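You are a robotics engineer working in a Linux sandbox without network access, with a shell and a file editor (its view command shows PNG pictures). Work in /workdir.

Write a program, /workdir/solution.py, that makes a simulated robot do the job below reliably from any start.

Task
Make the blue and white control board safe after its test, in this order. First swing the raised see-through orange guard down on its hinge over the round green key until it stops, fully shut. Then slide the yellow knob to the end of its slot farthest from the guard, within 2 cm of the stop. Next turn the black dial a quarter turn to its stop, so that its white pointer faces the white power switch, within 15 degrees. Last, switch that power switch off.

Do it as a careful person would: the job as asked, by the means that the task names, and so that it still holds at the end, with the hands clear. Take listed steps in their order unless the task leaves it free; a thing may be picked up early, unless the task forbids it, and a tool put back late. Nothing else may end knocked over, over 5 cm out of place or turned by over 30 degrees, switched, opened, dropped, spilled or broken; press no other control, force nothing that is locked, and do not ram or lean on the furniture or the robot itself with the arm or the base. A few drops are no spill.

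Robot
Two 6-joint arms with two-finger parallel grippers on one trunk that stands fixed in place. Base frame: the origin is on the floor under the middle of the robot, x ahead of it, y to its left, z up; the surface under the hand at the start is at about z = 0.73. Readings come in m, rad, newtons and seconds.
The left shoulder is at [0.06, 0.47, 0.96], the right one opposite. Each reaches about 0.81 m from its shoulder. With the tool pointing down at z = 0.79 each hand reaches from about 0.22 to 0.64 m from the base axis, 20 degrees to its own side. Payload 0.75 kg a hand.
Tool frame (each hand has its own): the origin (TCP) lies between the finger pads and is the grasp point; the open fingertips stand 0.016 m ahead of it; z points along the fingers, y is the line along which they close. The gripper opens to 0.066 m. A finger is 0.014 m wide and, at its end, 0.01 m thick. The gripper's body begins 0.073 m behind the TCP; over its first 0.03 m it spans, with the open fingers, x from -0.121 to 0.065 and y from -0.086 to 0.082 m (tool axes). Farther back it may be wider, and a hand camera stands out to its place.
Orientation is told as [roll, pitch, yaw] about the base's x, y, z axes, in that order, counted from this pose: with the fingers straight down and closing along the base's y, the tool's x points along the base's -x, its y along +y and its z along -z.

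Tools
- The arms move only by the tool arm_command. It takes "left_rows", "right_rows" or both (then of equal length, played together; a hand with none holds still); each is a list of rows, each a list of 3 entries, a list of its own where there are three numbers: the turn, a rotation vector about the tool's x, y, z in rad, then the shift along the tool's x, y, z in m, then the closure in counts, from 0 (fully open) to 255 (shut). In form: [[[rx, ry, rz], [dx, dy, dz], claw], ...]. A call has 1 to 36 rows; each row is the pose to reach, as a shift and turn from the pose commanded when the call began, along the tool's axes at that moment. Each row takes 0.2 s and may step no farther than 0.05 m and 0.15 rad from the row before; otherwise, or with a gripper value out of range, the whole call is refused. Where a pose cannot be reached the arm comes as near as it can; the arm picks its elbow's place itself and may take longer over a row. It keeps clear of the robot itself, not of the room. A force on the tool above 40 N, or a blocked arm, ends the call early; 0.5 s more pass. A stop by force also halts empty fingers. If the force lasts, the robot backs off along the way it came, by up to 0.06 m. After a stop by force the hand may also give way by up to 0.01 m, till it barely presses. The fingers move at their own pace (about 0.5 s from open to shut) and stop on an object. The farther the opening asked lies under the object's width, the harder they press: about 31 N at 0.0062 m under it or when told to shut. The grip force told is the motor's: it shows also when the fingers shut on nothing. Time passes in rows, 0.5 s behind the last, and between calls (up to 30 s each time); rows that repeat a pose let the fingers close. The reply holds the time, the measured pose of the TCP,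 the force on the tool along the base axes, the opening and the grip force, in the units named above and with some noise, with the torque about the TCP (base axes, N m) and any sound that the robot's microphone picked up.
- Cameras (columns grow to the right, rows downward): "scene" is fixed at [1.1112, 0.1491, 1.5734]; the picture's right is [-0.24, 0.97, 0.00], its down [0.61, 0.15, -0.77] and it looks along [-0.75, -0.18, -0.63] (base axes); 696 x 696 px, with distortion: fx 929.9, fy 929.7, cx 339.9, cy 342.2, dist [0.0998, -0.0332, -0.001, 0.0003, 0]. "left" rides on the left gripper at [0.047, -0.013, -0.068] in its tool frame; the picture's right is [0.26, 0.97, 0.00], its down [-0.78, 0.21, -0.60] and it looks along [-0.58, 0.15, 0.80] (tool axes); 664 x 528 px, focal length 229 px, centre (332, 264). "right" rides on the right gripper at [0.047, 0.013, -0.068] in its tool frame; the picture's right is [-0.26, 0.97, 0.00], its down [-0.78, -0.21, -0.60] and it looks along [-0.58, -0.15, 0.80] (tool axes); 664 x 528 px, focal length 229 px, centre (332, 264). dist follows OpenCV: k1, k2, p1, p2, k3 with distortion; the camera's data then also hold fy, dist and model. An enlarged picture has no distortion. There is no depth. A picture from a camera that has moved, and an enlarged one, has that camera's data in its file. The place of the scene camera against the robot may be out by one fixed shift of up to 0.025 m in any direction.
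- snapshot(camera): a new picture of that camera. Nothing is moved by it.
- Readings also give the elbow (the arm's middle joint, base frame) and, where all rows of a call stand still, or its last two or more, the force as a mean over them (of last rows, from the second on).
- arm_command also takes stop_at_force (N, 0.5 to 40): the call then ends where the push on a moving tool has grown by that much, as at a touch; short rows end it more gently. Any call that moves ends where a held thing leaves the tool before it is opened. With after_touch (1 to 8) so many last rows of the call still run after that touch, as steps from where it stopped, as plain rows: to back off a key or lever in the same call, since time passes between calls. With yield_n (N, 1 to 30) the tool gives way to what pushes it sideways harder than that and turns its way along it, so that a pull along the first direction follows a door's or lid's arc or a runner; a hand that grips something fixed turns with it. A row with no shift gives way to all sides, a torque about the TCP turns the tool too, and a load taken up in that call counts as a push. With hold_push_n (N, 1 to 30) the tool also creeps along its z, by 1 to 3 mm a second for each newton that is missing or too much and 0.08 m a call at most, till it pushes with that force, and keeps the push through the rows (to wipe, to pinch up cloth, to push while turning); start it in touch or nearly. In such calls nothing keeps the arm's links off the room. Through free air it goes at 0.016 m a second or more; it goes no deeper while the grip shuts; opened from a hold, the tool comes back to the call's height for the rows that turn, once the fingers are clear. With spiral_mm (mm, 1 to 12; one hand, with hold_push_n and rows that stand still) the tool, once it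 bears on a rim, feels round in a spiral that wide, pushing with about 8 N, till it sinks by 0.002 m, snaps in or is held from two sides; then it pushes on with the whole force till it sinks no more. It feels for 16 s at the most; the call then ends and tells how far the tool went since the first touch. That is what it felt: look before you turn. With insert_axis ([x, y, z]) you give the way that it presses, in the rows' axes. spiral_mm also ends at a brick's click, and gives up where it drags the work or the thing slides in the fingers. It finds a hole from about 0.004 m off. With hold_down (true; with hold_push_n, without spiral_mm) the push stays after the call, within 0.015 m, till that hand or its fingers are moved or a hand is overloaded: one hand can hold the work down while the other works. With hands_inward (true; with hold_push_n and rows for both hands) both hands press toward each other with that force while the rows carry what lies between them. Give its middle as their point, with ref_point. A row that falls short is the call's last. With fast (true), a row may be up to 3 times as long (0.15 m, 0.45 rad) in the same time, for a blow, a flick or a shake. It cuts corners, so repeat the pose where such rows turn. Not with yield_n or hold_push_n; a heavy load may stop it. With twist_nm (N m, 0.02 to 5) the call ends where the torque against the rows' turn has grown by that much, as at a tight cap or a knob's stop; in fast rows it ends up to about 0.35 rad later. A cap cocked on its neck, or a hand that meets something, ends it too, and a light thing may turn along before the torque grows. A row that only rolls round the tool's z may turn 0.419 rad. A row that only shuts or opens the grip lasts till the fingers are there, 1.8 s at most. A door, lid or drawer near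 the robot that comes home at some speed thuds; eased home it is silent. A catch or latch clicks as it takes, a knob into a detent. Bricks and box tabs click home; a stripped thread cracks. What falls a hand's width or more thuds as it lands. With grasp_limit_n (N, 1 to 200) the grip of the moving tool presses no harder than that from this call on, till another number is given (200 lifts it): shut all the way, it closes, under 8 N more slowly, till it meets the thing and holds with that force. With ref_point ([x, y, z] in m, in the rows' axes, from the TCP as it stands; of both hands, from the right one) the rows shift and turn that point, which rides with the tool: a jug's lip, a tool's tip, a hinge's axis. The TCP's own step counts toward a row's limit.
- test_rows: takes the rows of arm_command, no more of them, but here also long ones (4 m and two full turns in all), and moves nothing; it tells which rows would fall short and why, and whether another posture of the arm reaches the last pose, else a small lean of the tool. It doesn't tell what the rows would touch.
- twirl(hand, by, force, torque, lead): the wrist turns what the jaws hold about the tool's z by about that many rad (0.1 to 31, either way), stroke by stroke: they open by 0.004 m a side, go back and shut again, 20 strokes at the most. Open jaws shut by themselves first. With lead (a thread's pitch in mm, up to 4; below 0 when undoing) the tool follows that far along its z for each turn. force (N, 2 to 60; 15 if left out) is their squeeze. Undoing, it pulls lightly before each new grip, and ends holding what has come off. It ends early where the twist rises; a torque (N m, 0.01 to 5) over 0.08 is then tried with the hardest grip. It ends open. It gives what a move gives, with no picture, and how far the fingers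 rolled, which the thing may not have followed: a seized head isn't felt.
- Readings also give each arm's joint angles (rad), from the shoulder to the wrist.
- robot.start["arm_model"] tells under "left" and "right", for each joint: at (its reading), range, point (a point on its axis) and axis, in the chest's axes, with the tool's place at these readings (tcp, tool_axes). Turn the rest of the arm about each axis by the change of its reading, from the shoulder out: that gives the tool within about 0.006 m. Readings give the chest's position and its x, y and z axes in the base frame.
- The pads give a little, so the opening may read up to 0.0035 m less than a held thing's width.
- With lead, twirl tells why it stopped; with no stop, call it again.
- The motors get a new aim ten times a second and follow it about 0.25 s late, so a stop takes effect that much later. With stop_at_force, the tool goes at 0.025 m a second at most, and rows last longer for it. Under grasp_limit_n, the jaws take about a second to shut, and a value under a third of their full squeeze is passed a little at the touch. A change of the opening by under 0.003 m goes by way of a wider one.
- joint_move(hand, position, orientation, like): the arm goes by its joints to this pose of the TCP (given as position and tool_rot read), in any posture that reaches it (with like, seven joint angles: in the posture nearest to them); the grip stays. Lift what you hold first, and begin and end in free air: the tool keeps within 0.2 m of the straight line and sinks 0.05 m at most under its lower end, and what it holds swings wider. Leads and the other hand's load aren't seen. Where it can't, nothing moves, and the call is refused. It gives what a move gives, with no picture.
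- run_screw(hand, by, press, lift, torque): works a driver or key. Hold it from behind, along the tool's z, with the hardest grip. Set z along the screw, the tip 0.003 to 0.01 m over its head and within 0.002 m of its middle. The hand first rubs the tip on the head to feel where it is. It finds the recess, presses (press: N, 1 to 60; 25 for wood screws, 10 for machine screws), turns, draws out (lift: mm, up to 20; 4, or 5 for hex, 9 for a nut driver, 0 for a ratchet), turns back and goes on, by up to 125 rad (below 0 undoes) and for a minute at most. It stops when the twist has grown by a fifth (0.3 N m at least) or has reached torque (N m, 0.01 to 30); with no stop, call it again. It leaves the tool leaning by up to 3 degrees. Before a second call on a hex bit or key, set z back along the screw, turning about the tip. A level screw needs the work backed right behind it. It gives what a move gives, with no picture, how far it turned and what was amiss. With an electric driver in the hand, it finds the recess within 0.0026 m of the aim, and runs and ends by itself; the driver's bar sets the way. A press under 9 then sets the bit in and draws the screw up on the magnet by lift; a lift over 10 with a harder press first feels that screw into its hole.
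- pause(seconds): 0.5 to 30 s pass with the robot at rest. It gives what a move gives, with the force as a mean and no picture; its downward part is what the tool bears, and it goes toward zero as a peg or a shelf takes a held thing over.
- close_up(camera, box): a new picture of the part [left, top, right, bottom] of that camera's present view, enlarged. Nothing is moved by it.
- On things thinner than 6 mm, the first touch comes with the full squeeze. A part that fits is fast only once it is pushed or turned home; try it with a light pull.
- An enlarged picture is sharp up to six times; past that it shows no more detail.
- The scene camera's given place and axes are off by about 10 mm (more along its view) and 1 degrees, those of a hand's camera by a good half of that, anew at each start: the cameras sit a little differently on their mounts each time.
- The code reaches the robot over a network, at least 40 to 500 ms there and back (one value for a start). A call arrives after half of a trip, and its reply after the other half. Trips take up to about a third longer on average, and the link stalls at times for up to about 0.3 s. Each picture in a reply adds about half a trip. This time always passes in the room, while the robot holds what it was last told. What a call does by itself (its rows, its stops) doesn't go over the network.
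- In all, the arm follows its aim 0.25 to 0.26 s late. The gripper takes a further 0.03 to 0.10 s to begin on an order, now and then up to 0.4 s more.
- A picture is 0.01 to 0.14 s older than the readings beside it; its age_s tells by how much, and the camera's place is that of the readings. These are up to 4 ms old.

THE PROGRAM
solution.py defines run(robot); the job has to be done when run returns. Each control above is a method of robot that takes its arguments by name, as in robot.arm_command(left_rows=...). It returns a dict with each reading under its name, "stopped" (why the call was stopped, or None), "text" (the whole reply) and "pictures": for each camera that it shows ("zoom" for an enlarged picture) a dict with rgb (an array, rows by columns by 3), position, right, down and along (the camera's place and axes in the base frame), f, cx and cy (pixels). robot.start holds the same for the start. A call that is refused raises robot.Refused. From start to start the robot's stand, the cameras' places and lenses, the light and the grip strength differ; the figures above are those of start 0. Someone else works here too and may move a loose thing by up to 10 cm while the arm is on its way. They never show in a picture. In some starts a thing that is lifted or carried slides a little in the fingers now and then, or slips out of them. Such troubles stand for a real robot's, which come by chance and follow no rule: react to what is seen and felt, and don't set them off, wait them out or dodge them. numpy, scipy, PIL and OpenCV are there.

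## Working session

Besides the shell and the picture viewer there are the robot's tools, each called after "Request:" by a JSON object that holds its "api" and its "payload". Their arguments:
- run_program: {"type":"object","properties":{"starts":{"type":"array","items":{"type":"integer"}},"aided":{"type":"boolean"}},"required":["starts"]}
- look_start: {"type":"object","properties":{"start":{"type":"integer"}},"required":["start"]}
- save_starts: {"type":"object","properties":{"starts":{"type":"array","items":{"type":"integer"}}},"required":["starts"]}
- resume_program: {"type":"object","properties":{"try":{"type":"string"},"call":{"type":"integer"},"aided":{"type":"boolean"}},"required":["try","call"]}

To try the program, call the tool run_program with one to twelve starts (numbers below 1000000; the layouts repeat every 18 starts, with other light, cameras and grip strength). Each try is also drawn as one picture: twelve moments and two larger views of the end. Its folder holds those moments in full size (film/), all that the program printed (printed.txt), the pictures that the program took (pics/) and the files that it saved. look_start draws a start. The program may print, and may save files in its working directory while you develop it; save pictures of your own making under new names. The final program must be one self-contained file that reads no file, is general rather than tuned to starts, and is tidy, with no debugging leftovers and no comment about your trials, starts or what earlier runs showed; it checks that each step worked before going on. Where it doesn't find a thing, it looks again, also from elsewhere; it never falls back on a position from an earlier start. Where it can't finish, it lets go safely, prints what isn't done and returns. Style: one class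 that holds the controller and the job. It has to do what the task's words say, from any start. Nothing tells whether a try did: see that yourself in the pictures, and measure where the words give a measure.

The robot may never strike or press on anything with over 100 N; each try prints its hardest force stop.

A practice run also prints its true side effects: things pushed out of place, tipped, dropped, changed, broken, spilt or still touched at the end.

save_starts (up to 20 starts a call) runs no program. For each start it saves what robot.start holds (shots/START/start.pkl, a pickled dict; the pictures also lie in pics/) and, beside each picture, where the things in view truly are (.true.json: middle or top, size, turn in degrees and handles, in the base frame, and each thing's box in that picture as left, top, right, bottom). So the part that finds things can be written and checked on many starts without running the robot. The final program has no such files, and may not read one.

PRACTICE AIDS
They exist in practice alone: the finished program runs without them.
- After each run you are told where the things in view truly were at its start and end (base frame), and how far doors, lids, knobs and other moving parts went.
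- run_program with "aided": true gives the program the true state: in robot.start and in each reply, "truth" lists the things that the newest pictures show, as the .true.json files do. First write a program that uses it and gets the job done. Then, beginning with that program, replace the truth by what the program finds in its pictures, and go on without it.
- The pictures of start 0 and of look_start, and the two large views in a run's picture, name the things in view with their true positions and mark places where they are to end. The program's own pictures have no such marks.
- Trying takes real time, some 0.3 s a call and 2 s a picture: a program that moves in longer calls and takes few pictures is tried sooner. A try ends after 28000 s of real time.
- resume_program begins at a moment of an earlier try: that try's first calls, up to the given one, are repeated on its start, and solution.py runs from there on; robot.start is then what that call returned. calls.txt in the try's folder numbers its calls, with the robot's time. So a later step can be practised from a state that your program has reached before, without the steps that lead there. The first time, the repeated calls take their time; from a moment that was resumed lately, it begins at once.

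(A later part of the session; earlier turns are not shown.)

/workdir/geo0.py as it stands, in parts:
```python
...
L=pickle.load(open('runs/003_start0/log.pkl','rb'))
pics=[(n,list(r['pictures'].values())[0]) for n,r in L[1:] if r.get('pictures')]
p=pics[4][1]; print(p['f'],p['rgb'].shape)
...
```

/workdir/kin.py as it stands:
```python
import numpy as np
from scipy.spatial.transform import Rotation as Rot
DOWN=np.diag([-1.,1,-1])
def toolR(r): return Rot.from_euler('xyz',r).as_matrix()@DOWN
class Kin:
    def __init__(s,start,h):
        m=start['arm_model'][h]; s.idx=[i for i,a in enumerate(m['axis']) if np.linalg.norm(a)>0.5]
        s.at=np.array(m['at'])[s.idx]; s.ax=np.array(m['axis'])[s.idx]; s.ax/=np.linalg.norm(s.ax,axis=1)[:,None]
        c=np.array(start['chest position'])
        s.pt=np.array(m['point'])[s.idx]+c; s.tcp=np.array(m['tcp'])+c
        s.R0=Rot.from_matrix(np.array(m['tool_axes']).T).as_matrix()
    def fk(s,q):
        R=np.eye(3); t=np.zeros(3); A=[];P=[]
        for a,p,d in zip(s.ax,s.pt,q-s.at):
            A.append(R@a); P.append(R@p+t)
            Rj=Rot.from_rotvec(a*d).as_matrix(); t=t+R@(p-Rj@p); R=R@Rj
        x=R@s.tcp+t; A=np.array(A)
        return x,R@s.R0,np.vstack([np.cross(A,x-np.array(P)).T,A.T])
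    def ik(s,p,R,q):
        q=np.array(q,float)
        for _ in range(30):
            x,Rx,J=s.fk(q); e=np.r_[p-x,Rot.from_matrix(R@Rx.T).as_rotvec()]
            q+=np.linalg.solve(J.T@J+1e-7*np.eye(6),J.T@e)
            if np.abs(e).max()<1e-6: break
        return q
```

```bash
cd /workdir; cat > vis0.py <<'E'
import numpy as np, cv2, pickle
from scipy.spatial.transform import Rotation as Rot
from scipy.ndimage import map_coordinates
from scipy.optimize import least_squares
def cam(p): return np.array([p['right'],p['down'],p['along']],float), np.array(p['position'],float)
def proj(p,R,t,X):
    Y=X@R.T+t; return Y[:,:2]/Y[:,2:]*p['f']+[p['cx'],p['cy']]
def rect(hx,hy,n=40,z=0):
    P=[];T=[];N=[]
    for c,d,L in (((hx,0),(0,1),hy),((-hx,0),(0,-1),hy),((0,hy),(-1,0),hx),((0,-hy),(1,0),hx)):
        for s in np.linspace(-L+.004,L-.004,n):
            P.append([c[0]+s*d[0],c[1]+s*d[1],z]); T.append([*d,0]); N.append([d[1],-d[0],0])
    return np.array(P),np.array(T,float),np.array(N,float)
def edges(p,R,t,P,T,N,rad,sign=-1):
    img=p['rgb'].astype(float); uv=proj(p,R,t,P); tt=proj(p,R,t,P+1e-4*T)-uv; nn=proj(p,R,t,P+1e-4*N)-uv
    tt/=np.linalg.norm(tt,axis=1)[:,None]; n=np.c_[tt[:,1],-tt[:,0]]; n*=np.sign((n*nn).sum(1))[:,None]
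    s=np.arange(-rad,rad+.1,.5); xy=uv[:,None]+s[None,:,None]*n[:,None]
    prof=np.stack([map_coordinates(cv2.GaussianBlur(img[...,c],(0,0),.7),[xy[...,1]-.5,xy[...,0]-.5],order=1,cval=np.nan) for c in range(3)],-1)
    g=sign*(prof[:,2:,0]-prof[:,:-2,0]); g=np.nan_to_num(g)
    k=np.arange(g.shape[1])+1
    out=prof[:,np.clip(k-sign*4,0,len(s)-1)]; inn=prof[:,np.clip(k+sign*4,0,len(s)-1)]
    g=g*((out[...,2]>1.2*out[...,0])&(out[...,2]>45)&(inn[...,2]<1.25*inn[...,0]))
    j=g.argmax(1); ok=(g.max(1)>10)&(j>0)&(j<g.shape[1]-1); i=np.arange(len(P)); j=np.clip(j,1,g.shape[1]-2)
    a,b,c=g[i,j-1],g[i,j],g[i,j+1]; d=s[j+1]+np.clip(.25*(a-c)/(a-2*b+c-1e-9),-.5,.5)
    return uv+d[:,None]*n,n,ok
def fit(p,R,t,hx=.071,hy=.101,rads=(25,12,5,3,3)):
    P,T,N=rect(hx,hy)
    for rad in rads:
        q,n,ok=edges(p,R,t,P,T,N,rad)
        f=lambda x:((proj(p,R@Rot.from_rotvec(x[:3]).as_matrix(),t+x[3:],P[ok])-q[ok])*n[ok]).sum(1)
        r=least_squares(f,np.zeros(6),loss='cauchy',f_scale=rad/8); R=R@Rot.from_rotvec(r.x[:3]).as_matrix(); t=t+r.x[3:]
    return R,t,ok.sum(),np.median(np.abs(r.fun))
def topview(p,R,t,z=0,res=2e-4):
    xs=np.arange(.085,-.085,-res); ys=np.arange(.115,-.115,-res); X,Y=np.meshgrid(xs,ys,indexing='ij')
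    uv=proj(p,R,t,np.c_[X.ravel(),Y.ravel(),np.full(X.size,z)]).reshape(*X.shape,2).astype(np.float32)-.5
    im=cv2.remap(p['rgb'],uv[...,0],uv[...,1],cv2.INTER_CUBIC)
    for x in range(-80,81,10):
        r=int((.085-x/1000)/res); cv2.line(im,(0,r),(12,r),(255,0,255)); cv2.putText(im,str(x),(14,r+4),0,.4,(255,0,255))
    for y in range(-110,111,10):
        c=int((.115-y/1000)/res); cv2.line(im,(c,0),(c,12),(255,0,255)); cv2.putText(im,str(y),(c-10,24),0,.4,(255,0,255))
    return im
if __name__=='__main__':
    np.set_printoptions(linewidth=200,suppress=True,precision=1)
    for d,c in (('005_start1',[.359,-.021,.771]),('005_start8',[.409,-.021,.771])):
        L=pickle.load(open(f'runs/{d}/log.pkl','rb')); k=0
        for n,r,h in L[1:]:
            if not r.get('pictures'): continue
            p=list(r['pictures'].values())[0]; Rc,pc=cam(p); k+=1
            if k not in (1,2,3,4,26,27,31,32): continue
            R,t,m,e=fit(p,Rc,Rc@(c-pc),rads=(60,30,12,5,3,3) if n=='zoom' else (25,12,5,3,3))
            print(d,k,n,h,m,'%.2f'%e,'dpos',(-R.T@t+c-pc)*1000,'drot',np.degrees(Rot.from_matrix(R.T@Rc).as_rotvec()))
            cv2.imwrite(f'top_{d}_{k}.png',topview(p,R,t)[...,::-1])
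E
python3 vis0.py
```

```text
005_start1 1 zoom scene 96 0.06 dpos [109.6  69.1 -58.5] drot [-5.5  5.8 -4.2]
005_start1 2 snap right 145 0.11 dpos [ 0.6  8.  -3.8] drot [-0.3 -2.3 -0.6]
005_start1 3 zoom right 143 0.11 dpos [ 0.6  8.4 -3.6] drot [-0.4 -2.3 -0.6]
005_start1 4 snap right 110 0.10 dpos [ 0.6  7.  -4.2] drot [-0.2 -2.3 -0.3]
005_start1 26 snap left 133 0.05 dpos [ 2.5  3.9 -1.7] drot [-1.7  0.7  2.5]
005_start1 27 snap left 95 0.06 dpos [ 3.1  5.  -2.5] drot [-1.9  0.6  2.9]
005_start1 31 snap left 105 0.07 dpos [ 2.5  5.3 -2.3] drot [-1.9  0.6  2.7]
005_start1 32 zoom left 0 nan dpos [ 120.7  -12.4 -216.5] drot [98.4 15.9 34. ]
005_start8 1 zoom scene 160 0.08 dpos [  9.  -19.8  24. ] drot [-0.6 -0.1  1.4]
005_start8 2 snap right 143 0.08 dpos [ 5.7  2.4 -9.1] drot [-2.8 -2.1  1. ]
005_start8 3 zoom right 133 0.10 dpos [ 5.7  2.6 -8.9] drot [-2.9 -2.1  1. ]
005_start8 4 snap right 101 0.14 dpos [ 6.   1.3 -9.7] drot [-2.7 -2.   1.4]
005_start8 26 snap left 134 0.08 dpos [-7.8  5.1 14.9] drot [ 2.  -0.1 -1.8]
005_start8 27 snap left 109 0.07 dpos [-7.2  5.7 14.6] drot [ 2.   0.1 -2. ]
005_start8 31 snap left 122 0.06 dpos [-7.   5.3 15.1] drot [ 1.9  0.1 -1.9]
005_start8 32 zoom left 0 nan dpos [ 120.9   13.6 -210.5] drot [112.9  19.6  33.6]
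numpy/_core/fromnumeric.py:3860: RuntimeWarning: Mean of empty slice.
  return _methods._mean(a, axis=axis, dtype=dtype,
numpy/_core/_methods.py:144: RuntimeWarning: invalid value encountered in scalar divide
  ret = ret.dtype.type(ret / rcount)
```

View /workdir/top_005_start8_1.png

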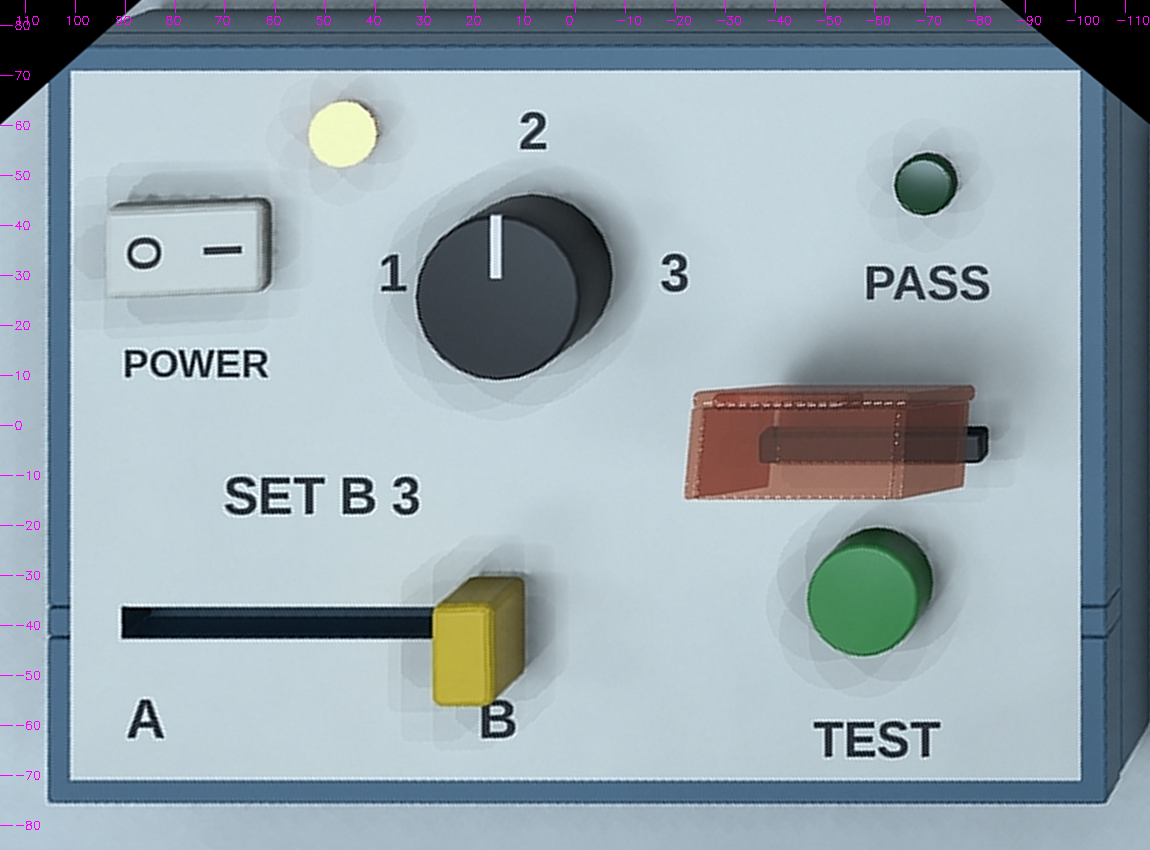

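```bash
cd /workdir; cat > wire.py <<'E'
from vis0 import *
def box(lo,hi):
    E=[]
    for ax in range(3):
        o=[i for i in range(3) if i!=ax]
        for a in (lo,hi):
            for b in (lo,hi):
                p=np.zeros(3);p[o[0]]=a[o[0]];p[o[1]]=b[o[1]];q=p.copy();p[ax]=lo[ax];q[ax]=hi[ax];E.append(np.array([p,q]))
    return E
def circ(c,r): a=np.linspace(0,2*np.pi,40); return [np.c_[c[0]+r*np.cos(a),c[1]+r*np.sin(a),np.full(40,c[2])]]
def model(g=105,sl=15,sw=9):
    E=circ((30,8,19),16)+circ((30,8,1),16)+circ((-31,-60,11),11)+circ((58,47,2),6.5)+circ((49,-71,2),6)+box((-49,sl-6,1),(-29,sl+6,18))+box((-42.3,9.5,0),(-36.2,90.5,0))
    Rg=Rot.from_euler('y',g,degrees=True).as_matrix()
    E+=[e@Rg.T+[-5,-60,6] for e in box((-46,-20,-5),(-3,20,13))+box((-60,-11,11),(-46,11,13))]
    Rs=Rot.from_euler('x',sw,degrees=True).as_matrix()
    E+=[e@Rs.T+[36,75,2] for e in box((-9,-15,5),(9,15,5))]
    E+=box((-7,-82.5,0),(-1,-37.5,5))
    return [e/1000 for e in E]
def overlay(p,R,t,S=2,crop=None,**k):
    im=cv2.resize(p['rgb'],None,fx=S,fy=S,interpolation=cv2.INTER_CUBIC); A=[]
    for e in model(**k):
        uv=proj(p,R,t,e)*S-.5; A.append(uv); cv2.polylines(im,[np.int32(uv*16)],False,(255,0,255),1,cv2.LINE_AA,4)
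    A=np.vstack(A); lo=np.maximum(A.min(0)-15,0).astype(int); hi=(A.max(0)+15).astype(int)
    return im[lo[1]:hi[1],lo[0]:hi[0]]
if __name__=='__main__':
    ims=[]
    def add(p,c,rads,S):
        Rc,pc=cam(p); R,t,m,e=fit(p,Rc,Rc@(c-pc),rads=rads); o=overlay(p,R,t,S); s=min(950/o.shape[1],650/o.shape[0]); o=cv2.resize(o,None,fx=s,fy=s,interpolation=cv2.INTER_AREA)
        w=np.zeros((650,950,3),np.uint8); w[:o.shape[0],:o.shape[1]]=o; ims.append(w)
    L=pickle.load(open('runs/005_start1/log.pkl','rb')); P=[list(r['pictures'].values())[0] for n,r,h in L[1:] if r.get('pictures')]
    add(P[0],np.array([.359,-.021,.77]),(100,60,30,12,5,3,3),2)
    add(P[2],np.array([.359,-.021,.77]),(60,30,12,5,3,3),2)
    add(P[21],np.array([.359,-.021,.77]),(25,12,5,3,3),3)
    L=pickle.load(open('runs/003_start0/log.pkl','rb')); P=[list(r['pictures'].values())[0] for n,r in L[1:] if r.get('pictures')]
    add(P[4],np.array([.459,-.071,.77]),(100,60,30,12,5,3,3),2)
    cv2.imwrite('m.png',np.vstack([np.hstack(ims[:2]),np.hstack(ims[2:])])[...,::-1])
E
python3 wire.py
python3 - <<'E'
from PIL import Image
W=Image.new('RGB',(1800,1000))
for k,(i,h) in enumerate([(0,'right'),(1,'right'),(2,'right'),(3,'right'),(0,'left'),(1,'left'),(2,'left'),(3,'left')]):
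    W.paste(Image.open(f'/workdir/shots/{i}/pics/000_{h}.png').crop((182,140,482,300)).resize((900,480),Image.BICUBIC).resize((450,240)),((k%4)*450,(k//4)*240))
import glob
z=sorted(glob.glob('/workdir/runs/005_start8/pics/*zoom.png'))
W.paste(Image.open(z[-2]),(0,480));W.paste(Image.open(z[-1]),(700,480))
W.save('/workdir/m2.png')
E
```

```text
(no output)
```

View /workdir/m.png

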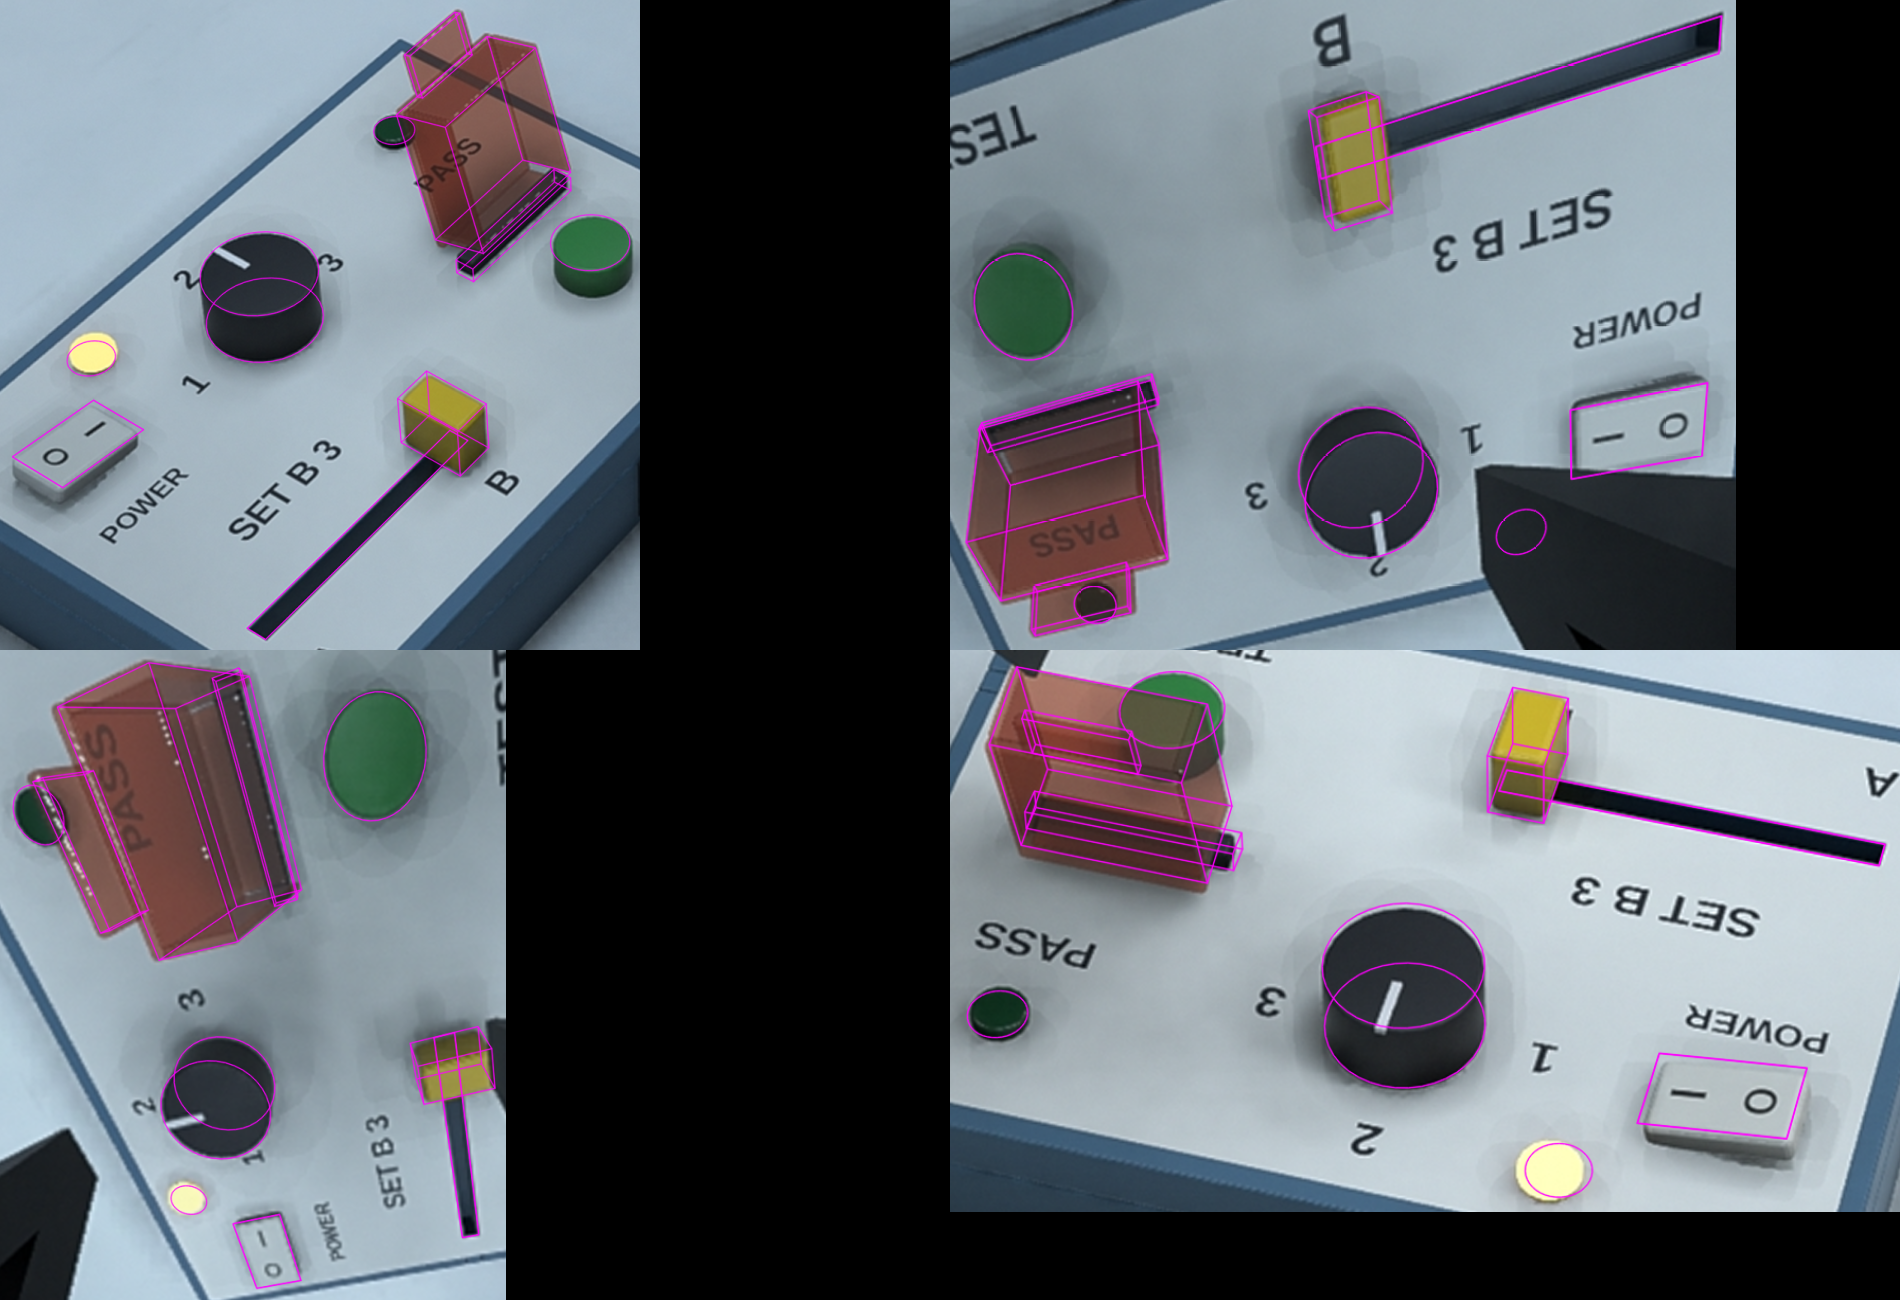

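View /workdir/m2.png

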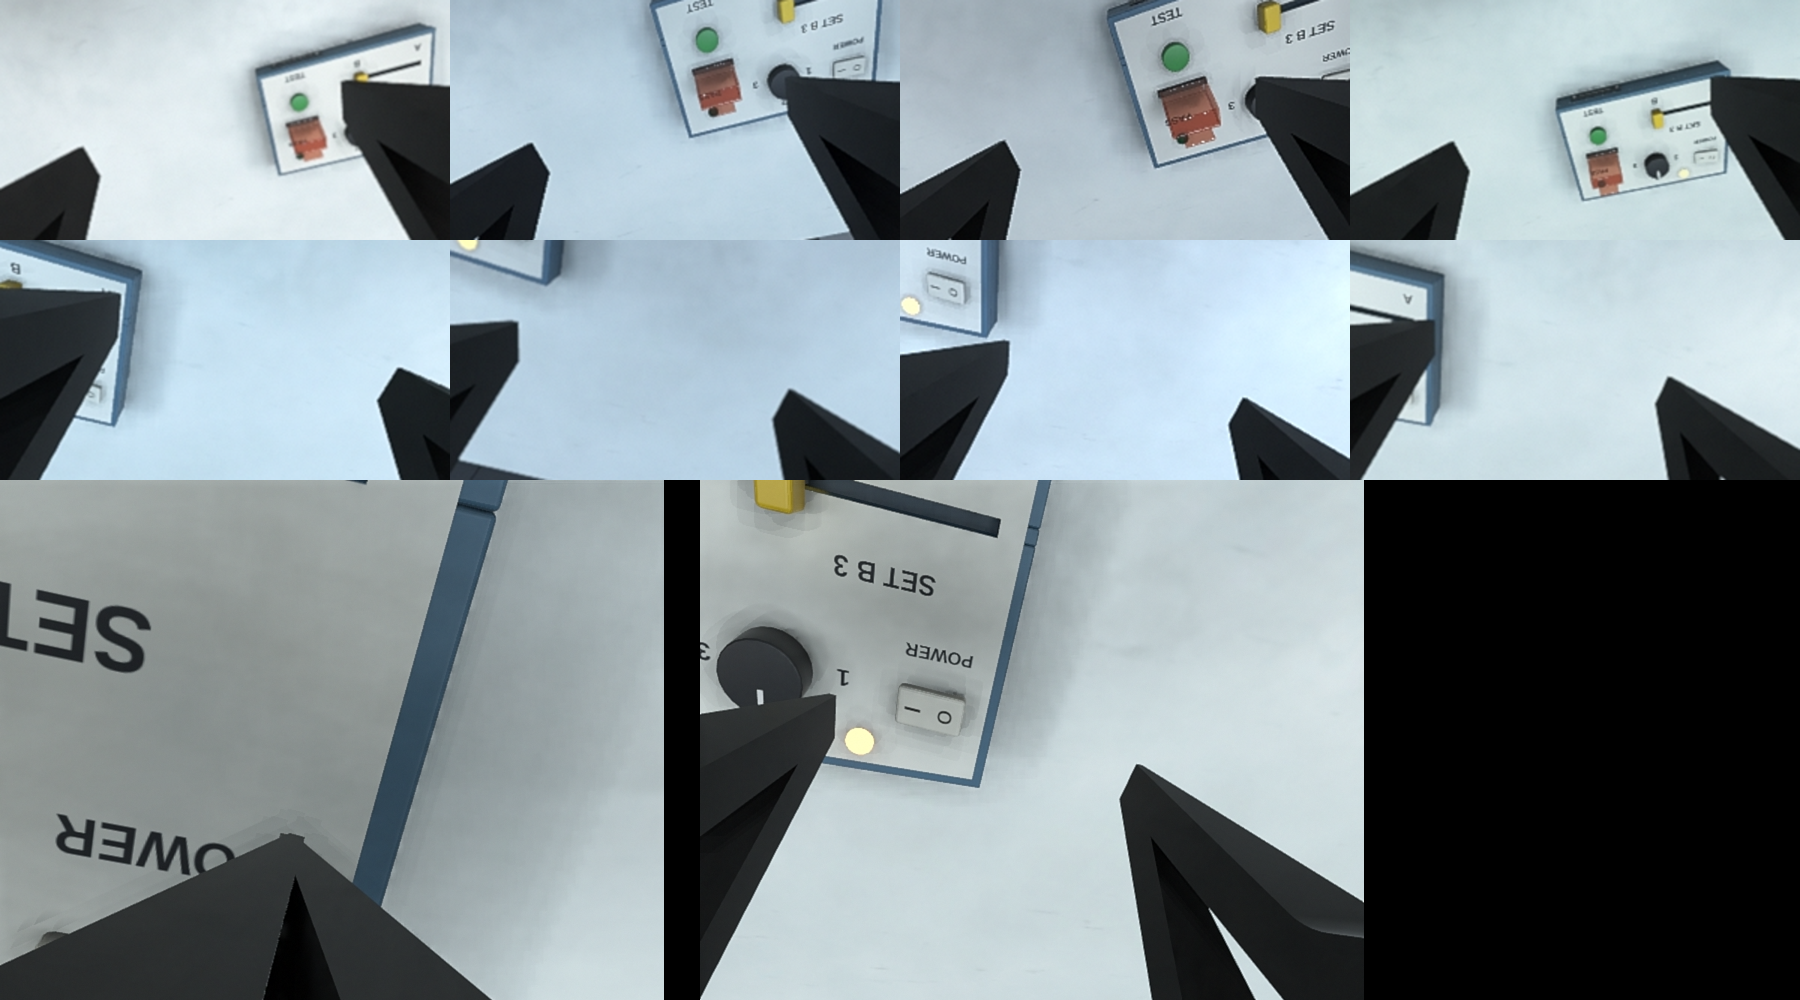

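```bash
cd /workdir; cat > fing.py <<'E'
from vis0 import *
from kin import toolR
from scipy.sparse import lil_matrix
np.set_printoptions(linewidth=200,suppress=True,precision=2)
def lines(m,gap,L=0.022):
    xp,xm,th,a1,b1,a3,b3=m; zt=.016; out=[]
    for s in (1,-1):
        A=np.array([xp,s*(gap/2+th),zt]); B=np.array([xp,s*gap/2,zt]); C=np.array([xm,s*gap/2,zt])
        out+=[(A+L*np.array([a1,s*b1,-1]),A),(B,C),(C,C+L*np.array([-a3,s*b3,-1]))]
    return out
def mount(r,h,p):
    Rt=toolR(r[h+'_tool_rot']); Rc,pc=cam(p); return Rc@Rt, Rt.T@(pc-r[h+'_position'])
D=[]
for i in range(18):
    s=pickle.load(open(f'shots/{i}/start.pkl','rb'))
    for h in ('left','right'):
        p=s['pictures'][h]; D.append(dict(p=p,h=h,i=i,gap=s[h+'_finger_gap'],M=mount(s,h,p)))
for h in('left','right'):
    print(h,np.mean([d['M'][1] for d in D if d['h']==h],0)*1000,np.std([d['M'][1] for d in D if d['h']==h],0)*1000,np.mean([d['gap'] for d in D if d['h']==h]))
def pj(d,x,X): 
    R=d['M'][0]@Rot.from_rotvec(x[:3]).as_matrix(); return proj(d['p'],R,-R@(d['M'][1]+x[3:]),X)
def samples(m,gap):
    P=[];T=[];N=[]
    for k,(a,b) in enumerate(lines(m,gap)):
        for u in (np.linspace(.08,.92,12) if k%3!=1 else np.linspace(.2,.8,8)):
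            P.append(a+u*(b-a)); T.append(b-a); N.append(1 if k<3 else -1)
    return np.array(P),np.array(T),np.array(N)
def meas(d,x,m,rad):
    P,T,N=samples(m,d['gap']); uv=pj(d,x,P); tt=pj(d,x,P+.01*T)-uv; tt/=np.linalg.norm(tt,axis=1)[:,None]; n=np.c_[-tt[:,1],tt[:,0]]*N[:,None]
    g=cv2.GaussianBlur(d['p']['rgb'].max(2).astype(float),(0,0),.6); s=np.arange(-rad,rad+.1,.25); xy=uv[:,None]+s[None,:,None]*n[:,None]
    pr=map_coordinates(g,[xy[...,1]-.5,xy[...,0]-.5],order=1,mode='nearest'); gr=pr[:,4:]-pr[:,:-4]; j=gr.argmax(1)
    return uv+s[j+2][:,None]*n,n,gr.max(1)>30
m=np.array([.004,-.004,.0015,.25,.45,.25,0]); X=np.zeros((len(D),6))
for rad in (22,15,8,4,3,3):
    Z=[meas(d,x,m,rad) for d,x in zip(D,X)]
    def f(v):
        o=[]
        for k,(d,(q,n,ok)) in enumerate(zip(D,Z)):
            x=v[7+6*k:13+6*k]; e=((pj(d,x,samples(v[:7],d['gap'])[0])-q)*n).sum(1)*ok; c=rad/8
            o+=[np.sign(e)*np.sqrt(np.log1p((e/c)**2))*c/max(.6,c),x[:3]/.006,x[3:]/.003]
        return np.concatenate(o)
    S=lil_matrix((len(D)*70,7+6*len(D))); S[:,:7]=1
    for k in range(len(D)): S[70*k:70*k+70,7+6*k:13+6*k]=1
    r=least_squares(f,np.r_[m,X.ravel()],jac_sparsity=S,x_scale='jac',max_nfev=30); m=r.x[:7]; X=r.x[7:].reshape(-1,6)
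    print(rad,m[:3]*1000,m[3:],np.median(np.abs(r.fun)))
print(X.mean(0)*1000,X.std(0)*1000); print((X*1000)[:10])
W=[]
for k in (0,1,6,7):
    d=D[k]; im=cv2.resize(d['p']['rgb'],None,fx=3,fy=3,interpolation=cv2.INTER_CUBIC)
    for a,b in lines(m,d['gap']): cv2.polylines(im,[np.int32((pj(d,X[k],np.array([a,b]))*3-.5)*16)],False,(255,0,255),1,cv2.LINE_AA,4)
    W.append(im[480:960,540:1500])
cv2.imwrite('m.png',np.vstack([np.hstack(W[:2]),np.hstack(W[2:])])[...,::-1])
E
time python3 fing.py
```

```text
left [ 47.49 -12.7  -67.32] [0.27 0.26 0.16] 0.0660388888888889
right [ 47.65  12.52 -67.99] [0.55 0.56 0.18] 0.06600555555555557
22 [ 8.77 -1.15  2.01] [0.17 0.54 0.38 0.09] 0.1324252233493548
15 [ 8.18 -0.97  4.16] [0.2  0.43 0.39 0.12] 0.12214545930113874
8 [ 8.67 -0.75  2.92] [0.2  0.44 0.37 0.1 ] 0.17431970344855413
4 [ 8.93 -0.62  2.33] [0.2  0.44 0.37 0.1 ] 0.2764789711829042
3 [ 8.93 -0.59  2.53] [0.2  0.43 0.37 0.1 ] 0.28700832112911123
3 [ 8.96 -0.62  2.39] [0.2  0.43 0.36 0.1 ] 0.3137375782398018
[ 0.26  0.11 -0.11  0.   -0.55 -0.58] [3.23 2.31 4.9  4.49 3.19 5.74]
[[-2.38  1.92  1.4  -6.13 -1.33 -3.24]
 [ 7.04 -0.48 -0.82 -4.57  1.72  5.84]
 [ 0.61  2.32  4.35 -3.3   5.91  8.23]
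 [ 2.63  0.79 -5.85 -4.67  1.35  4.37]
 [ 0.68 -1.79  2.57  3.65 -0.85 -0.7 ]
 [ 1.61 -1.97 -0.26 -2.77 -1.87  1.53]
 [ 6.62  0.16 -3.65  1.75  6.7  -5.35]
 [ 1.12 -2.43 -1.35 -4.07 -3.68  3.74]
 [-2.35 -0.76  5.24 -2.61  0.33 -0.57]
 [-1.44  1.66 -0.09  1.6  -2.03 -0.9 ]]
real	1m4.484s
user	1m3.158s
sys	0m1.184s
```

View /workdir/m.png

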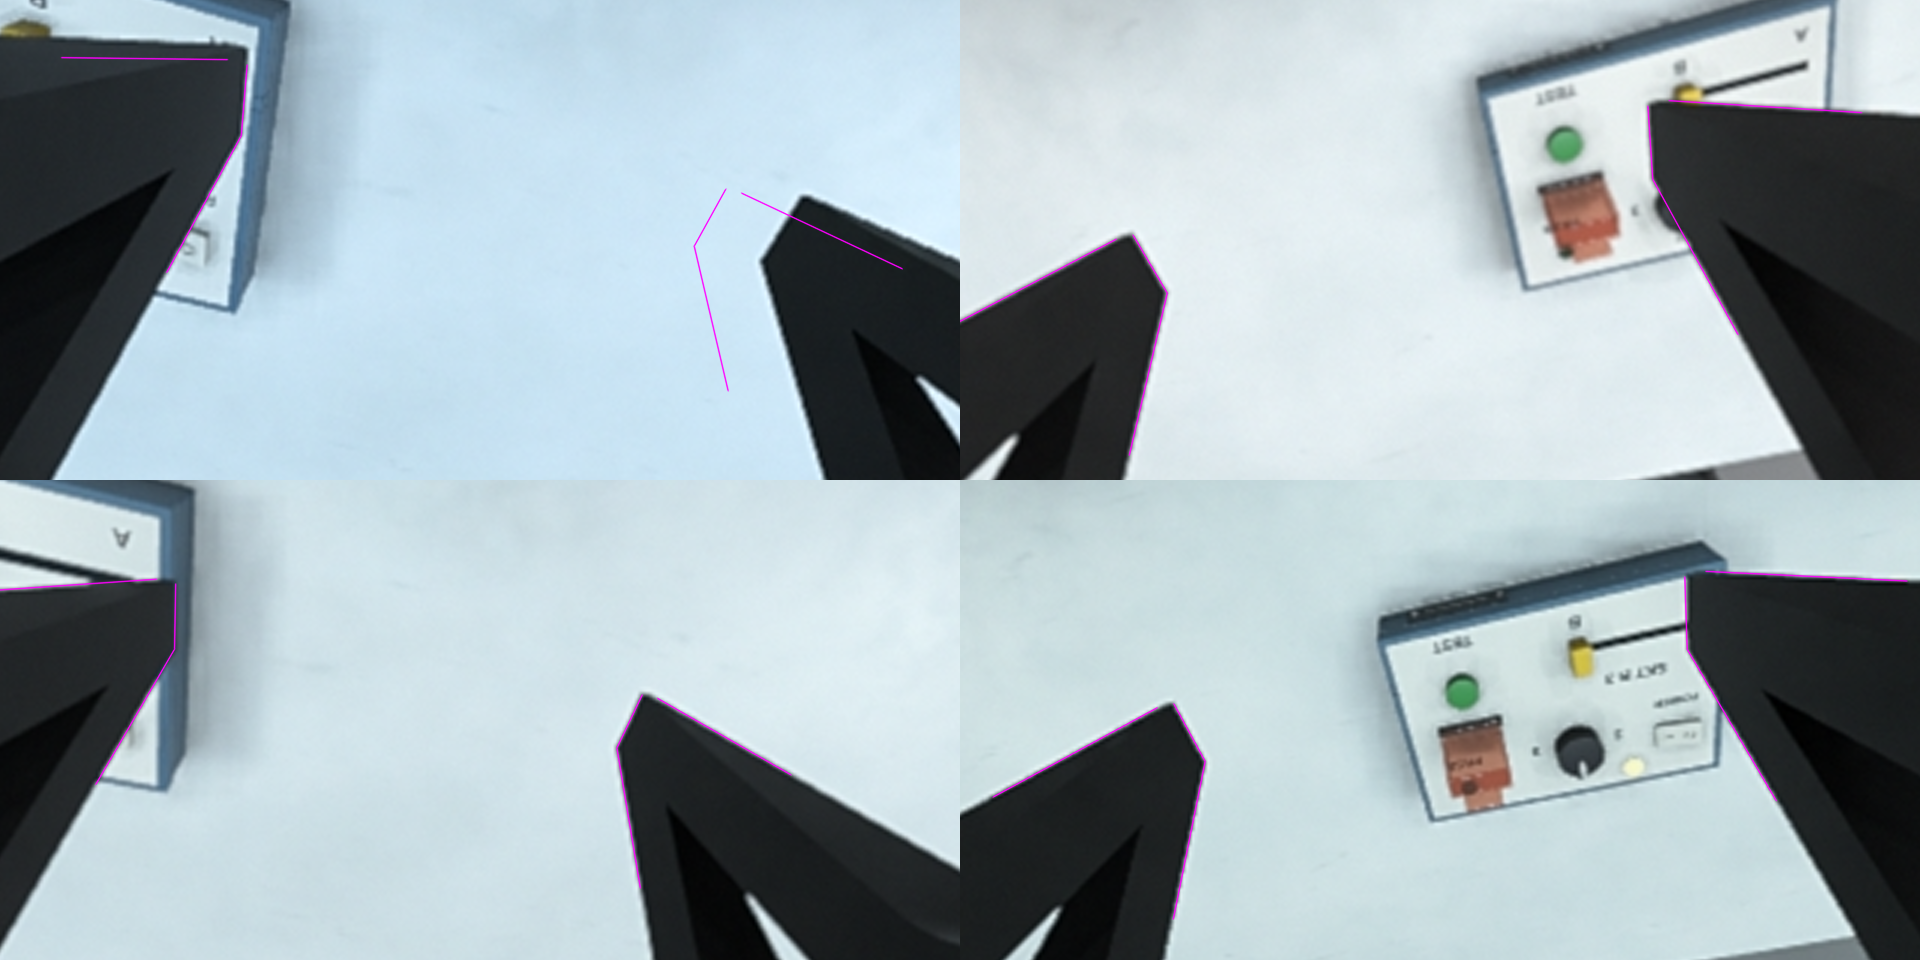

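```bash
cd /workdir; cat > fing2.py <<'E'
from vis0 import *
from kin import toolR
np.set_printoptions(linewidth=200,suppress=True,precision=2)
def samples(m,gap,L=0.022):
    xp,xm,th,a1,b1,a3,b3,dg,zt=m; P=[];T=[];N=[]
    for s in (1,-1):
        y=gap/2+dg; A=np.array([xp,s*(y+th),zt]); B=np.array([xp,s*y,zt]); C=np.array([xm,s*y,zt])
        for (a,b),u in zip([(A+L*np.array([a1,s*b1,-1]),A),(B,C),(C,C+L*np.array([-a3,s*b3,-1]))],(np.linspace(.08,.92,12),np.linspace(.2,.8,8),np.linspace(.08,.92,12))):
            P.append(a+u[:,None]*(b-a)); T.append(np.tile(b-a,(len(u),1))); N.append(np.full(len(u),s))
    return np.vstack(P),np.vstack(T),np.concatenate(N)
def mount(r,h,p):
    Rt=toolR(r[h+'_tool_rot']); Rc,pc=cam(p); return Rc@Rt, Rt.T@(pc-r[h+'_position'])
D=[]
for i in range(18):
    s=pickle.load(open(f'shots/{i}/start.pkl','rb'))
    for h in ('left','right'):
        p=s['pictures'][h]; D.append(dict(p=p,h=h,k=len(D),gap=s[h+'_finger_gap'],M=mount(s,h,p)))
M={h:(Rot.from_matrix([d['M'][0] for d in D if d['h']==h]).mean().as_matrix(),np.array([.0475,.0126*(1 if h=='right' else -1),-.0677])) for h in('left','right')}
for h in M: print(h,np.round(M[h][0],4).tolist())
for i in (1,8):
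    L=pickle.load(open(f'runs/005_start{i}/log.pkl','rb'))
    for (n0,r0,_),(n,r,h) in zip(L,L[1:]):
        if n=='snap' and h=='right' and 0.003<r0['right_finger_gap']<0.06: D.append(dict(p=r['pictures'][h],h=h,k=2*i+1,gap=r0['right_finger_gap'])); print(D[-1]['gap'])
for d in D: d['M']=M[d['h']]; d['g']=cv2.GaussianBlur(d['p']['rgb'].max(2).astype(float),(0,0),.6)
def pj(d,x,X): 
    R=d['M'][0]@Rot.from_rotvec(x[:3]).as_matrix(); return proj(d['p'],R,-R@(d['M'][1]+x[3:]),X)
def frame(d,x,m):
    P,T,N=samples(m,d['gap']); uv=pj(d,x,P); tt=pj(d,x,P+.01*T)-uv; tt/=np.linalg.norm(tt,axis=1)[:,None]; return P,uv,np.c_[-tt[:,1],tt[:,0]]*N[:,None]
def meas(d,x,m,rad):
    P,uv,n=frame(d,x,m); s=np.arange(-rad,rad+.1,.25); xy=uv[:,None]+s[None,:,None]*n[:,None]
    pr=map_coordinates(d['g'],[xy[...,1]-.5,xy[...,0]-.5],order=1,mode='nearest'); gr=pr[:,4:]-pr[:,:-4]; j=gr.argmax(1)
    return uv+s[j+2][:,None]*n,n,gr.max(1)>30
m=np.array([.009,-.0006,.002,.2,.43,.36,.1,0,.016]); X=np.zeros((36,6))
g=np.arange(-.018,.0181,.0015); G=np.stack(np.meshgrid(g,g,g),-1).reshape(-1,3)
for d in D[:36]:
    P,uv,n=frame(d,np.zeros(6),m); U=pj(d,np.zeros(6),(P[None]-G[:,None]).reshape(-1,3)).reshape(len(G),-1,2)
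    im=cv2.GaussianBlur(np.clip(d['g'],40,110),(0,0),1.5); at=lambda U:im[np.clip(U[...,1].astype(int),0,527),np.clip(U[...,0].astype(int),0,663)]
    sc=(at(U+2.5*n)-at(U-2.5*n)).mean(1); X[d['k'],3:]=G[sc.argmax()]
for rad in (6,4,3,3):
    Z=[meas(d,X[d['k']],m,rad) for d in D]
    def res(d,z,mm,x):
        q,n,ok=z; return ((pj(d,x,samples(mm,d['gap'])[0])-q)*n).sum(1)*ok
    for it in range(4):
        n=9+216; H=np.zeros((n,n)); b=np.zeros(n); E=[]
        for d,z in zip(D,Z):
            k=d['k']; v=np.r_[m,X[k]]; e=res(d,z,m,X[k]); J=np.array([(res(d,z,(v+dv)[:9],(v+dv)[9:])-e)/1e-6 for dv in 1e-6*np.eye(15)]).T
            w=1/(1+(e/(rad/6))**2)/.5**2; ix=np.r_[np.arange(9),9+6*k+np.arange(6)]; H[np.ix_(ix,ix)]+=J.T@(J*w[:,None]); b[ix]-=J.T@(w*e); E.append(np.median(np.abs(e)))
        pw=np.tile(np.r_[[1/.006**2]*3,[1/.004**2]*3],36); H[9:,9:]+=np.diag(pw); b[9:]-=pw*X.ravel()
        dv=np.linalg.solve(H,b); m=m+dv[:9]; X=X+dv[9:].reshape(-1,6)
    print(rad,m[[0,1,2,7,8]]*1000,np.round(m[3:7],3),np.array(E[-4:]),max(E))
print(X.mean(0)*1000,X.std(0)*1000,np.abs(X).max(0)*1000, np.sqrt(np.diag(np.linalg.inv(H)))[:15]*1000)
E
time python3 fing2.py
```

```text
left [[0.256, 0.9667, -0.0], [-0.7757, 0.2054, -0.5967], [-0.5768, 0.1528, 0.8025]]
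right [[-0.2563, 0.9666, -0.0002], [-0.7757, -0.2058, -0.5966], [-0.5767, -0.1528, 0.8026]]
0.0329
0.0141
0.0332
0.0141
6 [ 9.59 -0.08  2.08 -0.15 15.71] [0.2  0.43 0.36 0.1 ] [0.01 0.11 0.09 0.18] 0.20050476550256346
4 [ 9.59 -0.01  2.15 -0.17 15.64] [0.2  0.43 0.36 0.1 ] [0.07 0.13 0.06 0.2 ] 0.2514662538987028
3 [ 9.59  0.03  2.18 -0.19 15.61] [0.2  0.43 0.36 0.1 ] [0.01 0.03 0.01 0.24] 0.23996004217195055
3 [ 9.59  0.02  2.15 -0.18 15.62] [0.2  0.43 0.36 0.1 ] [0.01 0.05 0.02 0.24] 0.24520163735458822
[ 0.16  0.02  0.07  0.   -0.58 -0.  ] [3.52 3.09 5.41 4.98 3.21 5.85] [ 7.84  7.31 13.14 11.93  6.63 14.91] [ 0.68  0.67  0.24  5.05 15.79  6.44  3.06  0.03  0.68  3.84  4.04  1.8   0.71  0.36  0.7 ]
real	0m14.343s
user	0m17.291s
sys	0m1.364s
```

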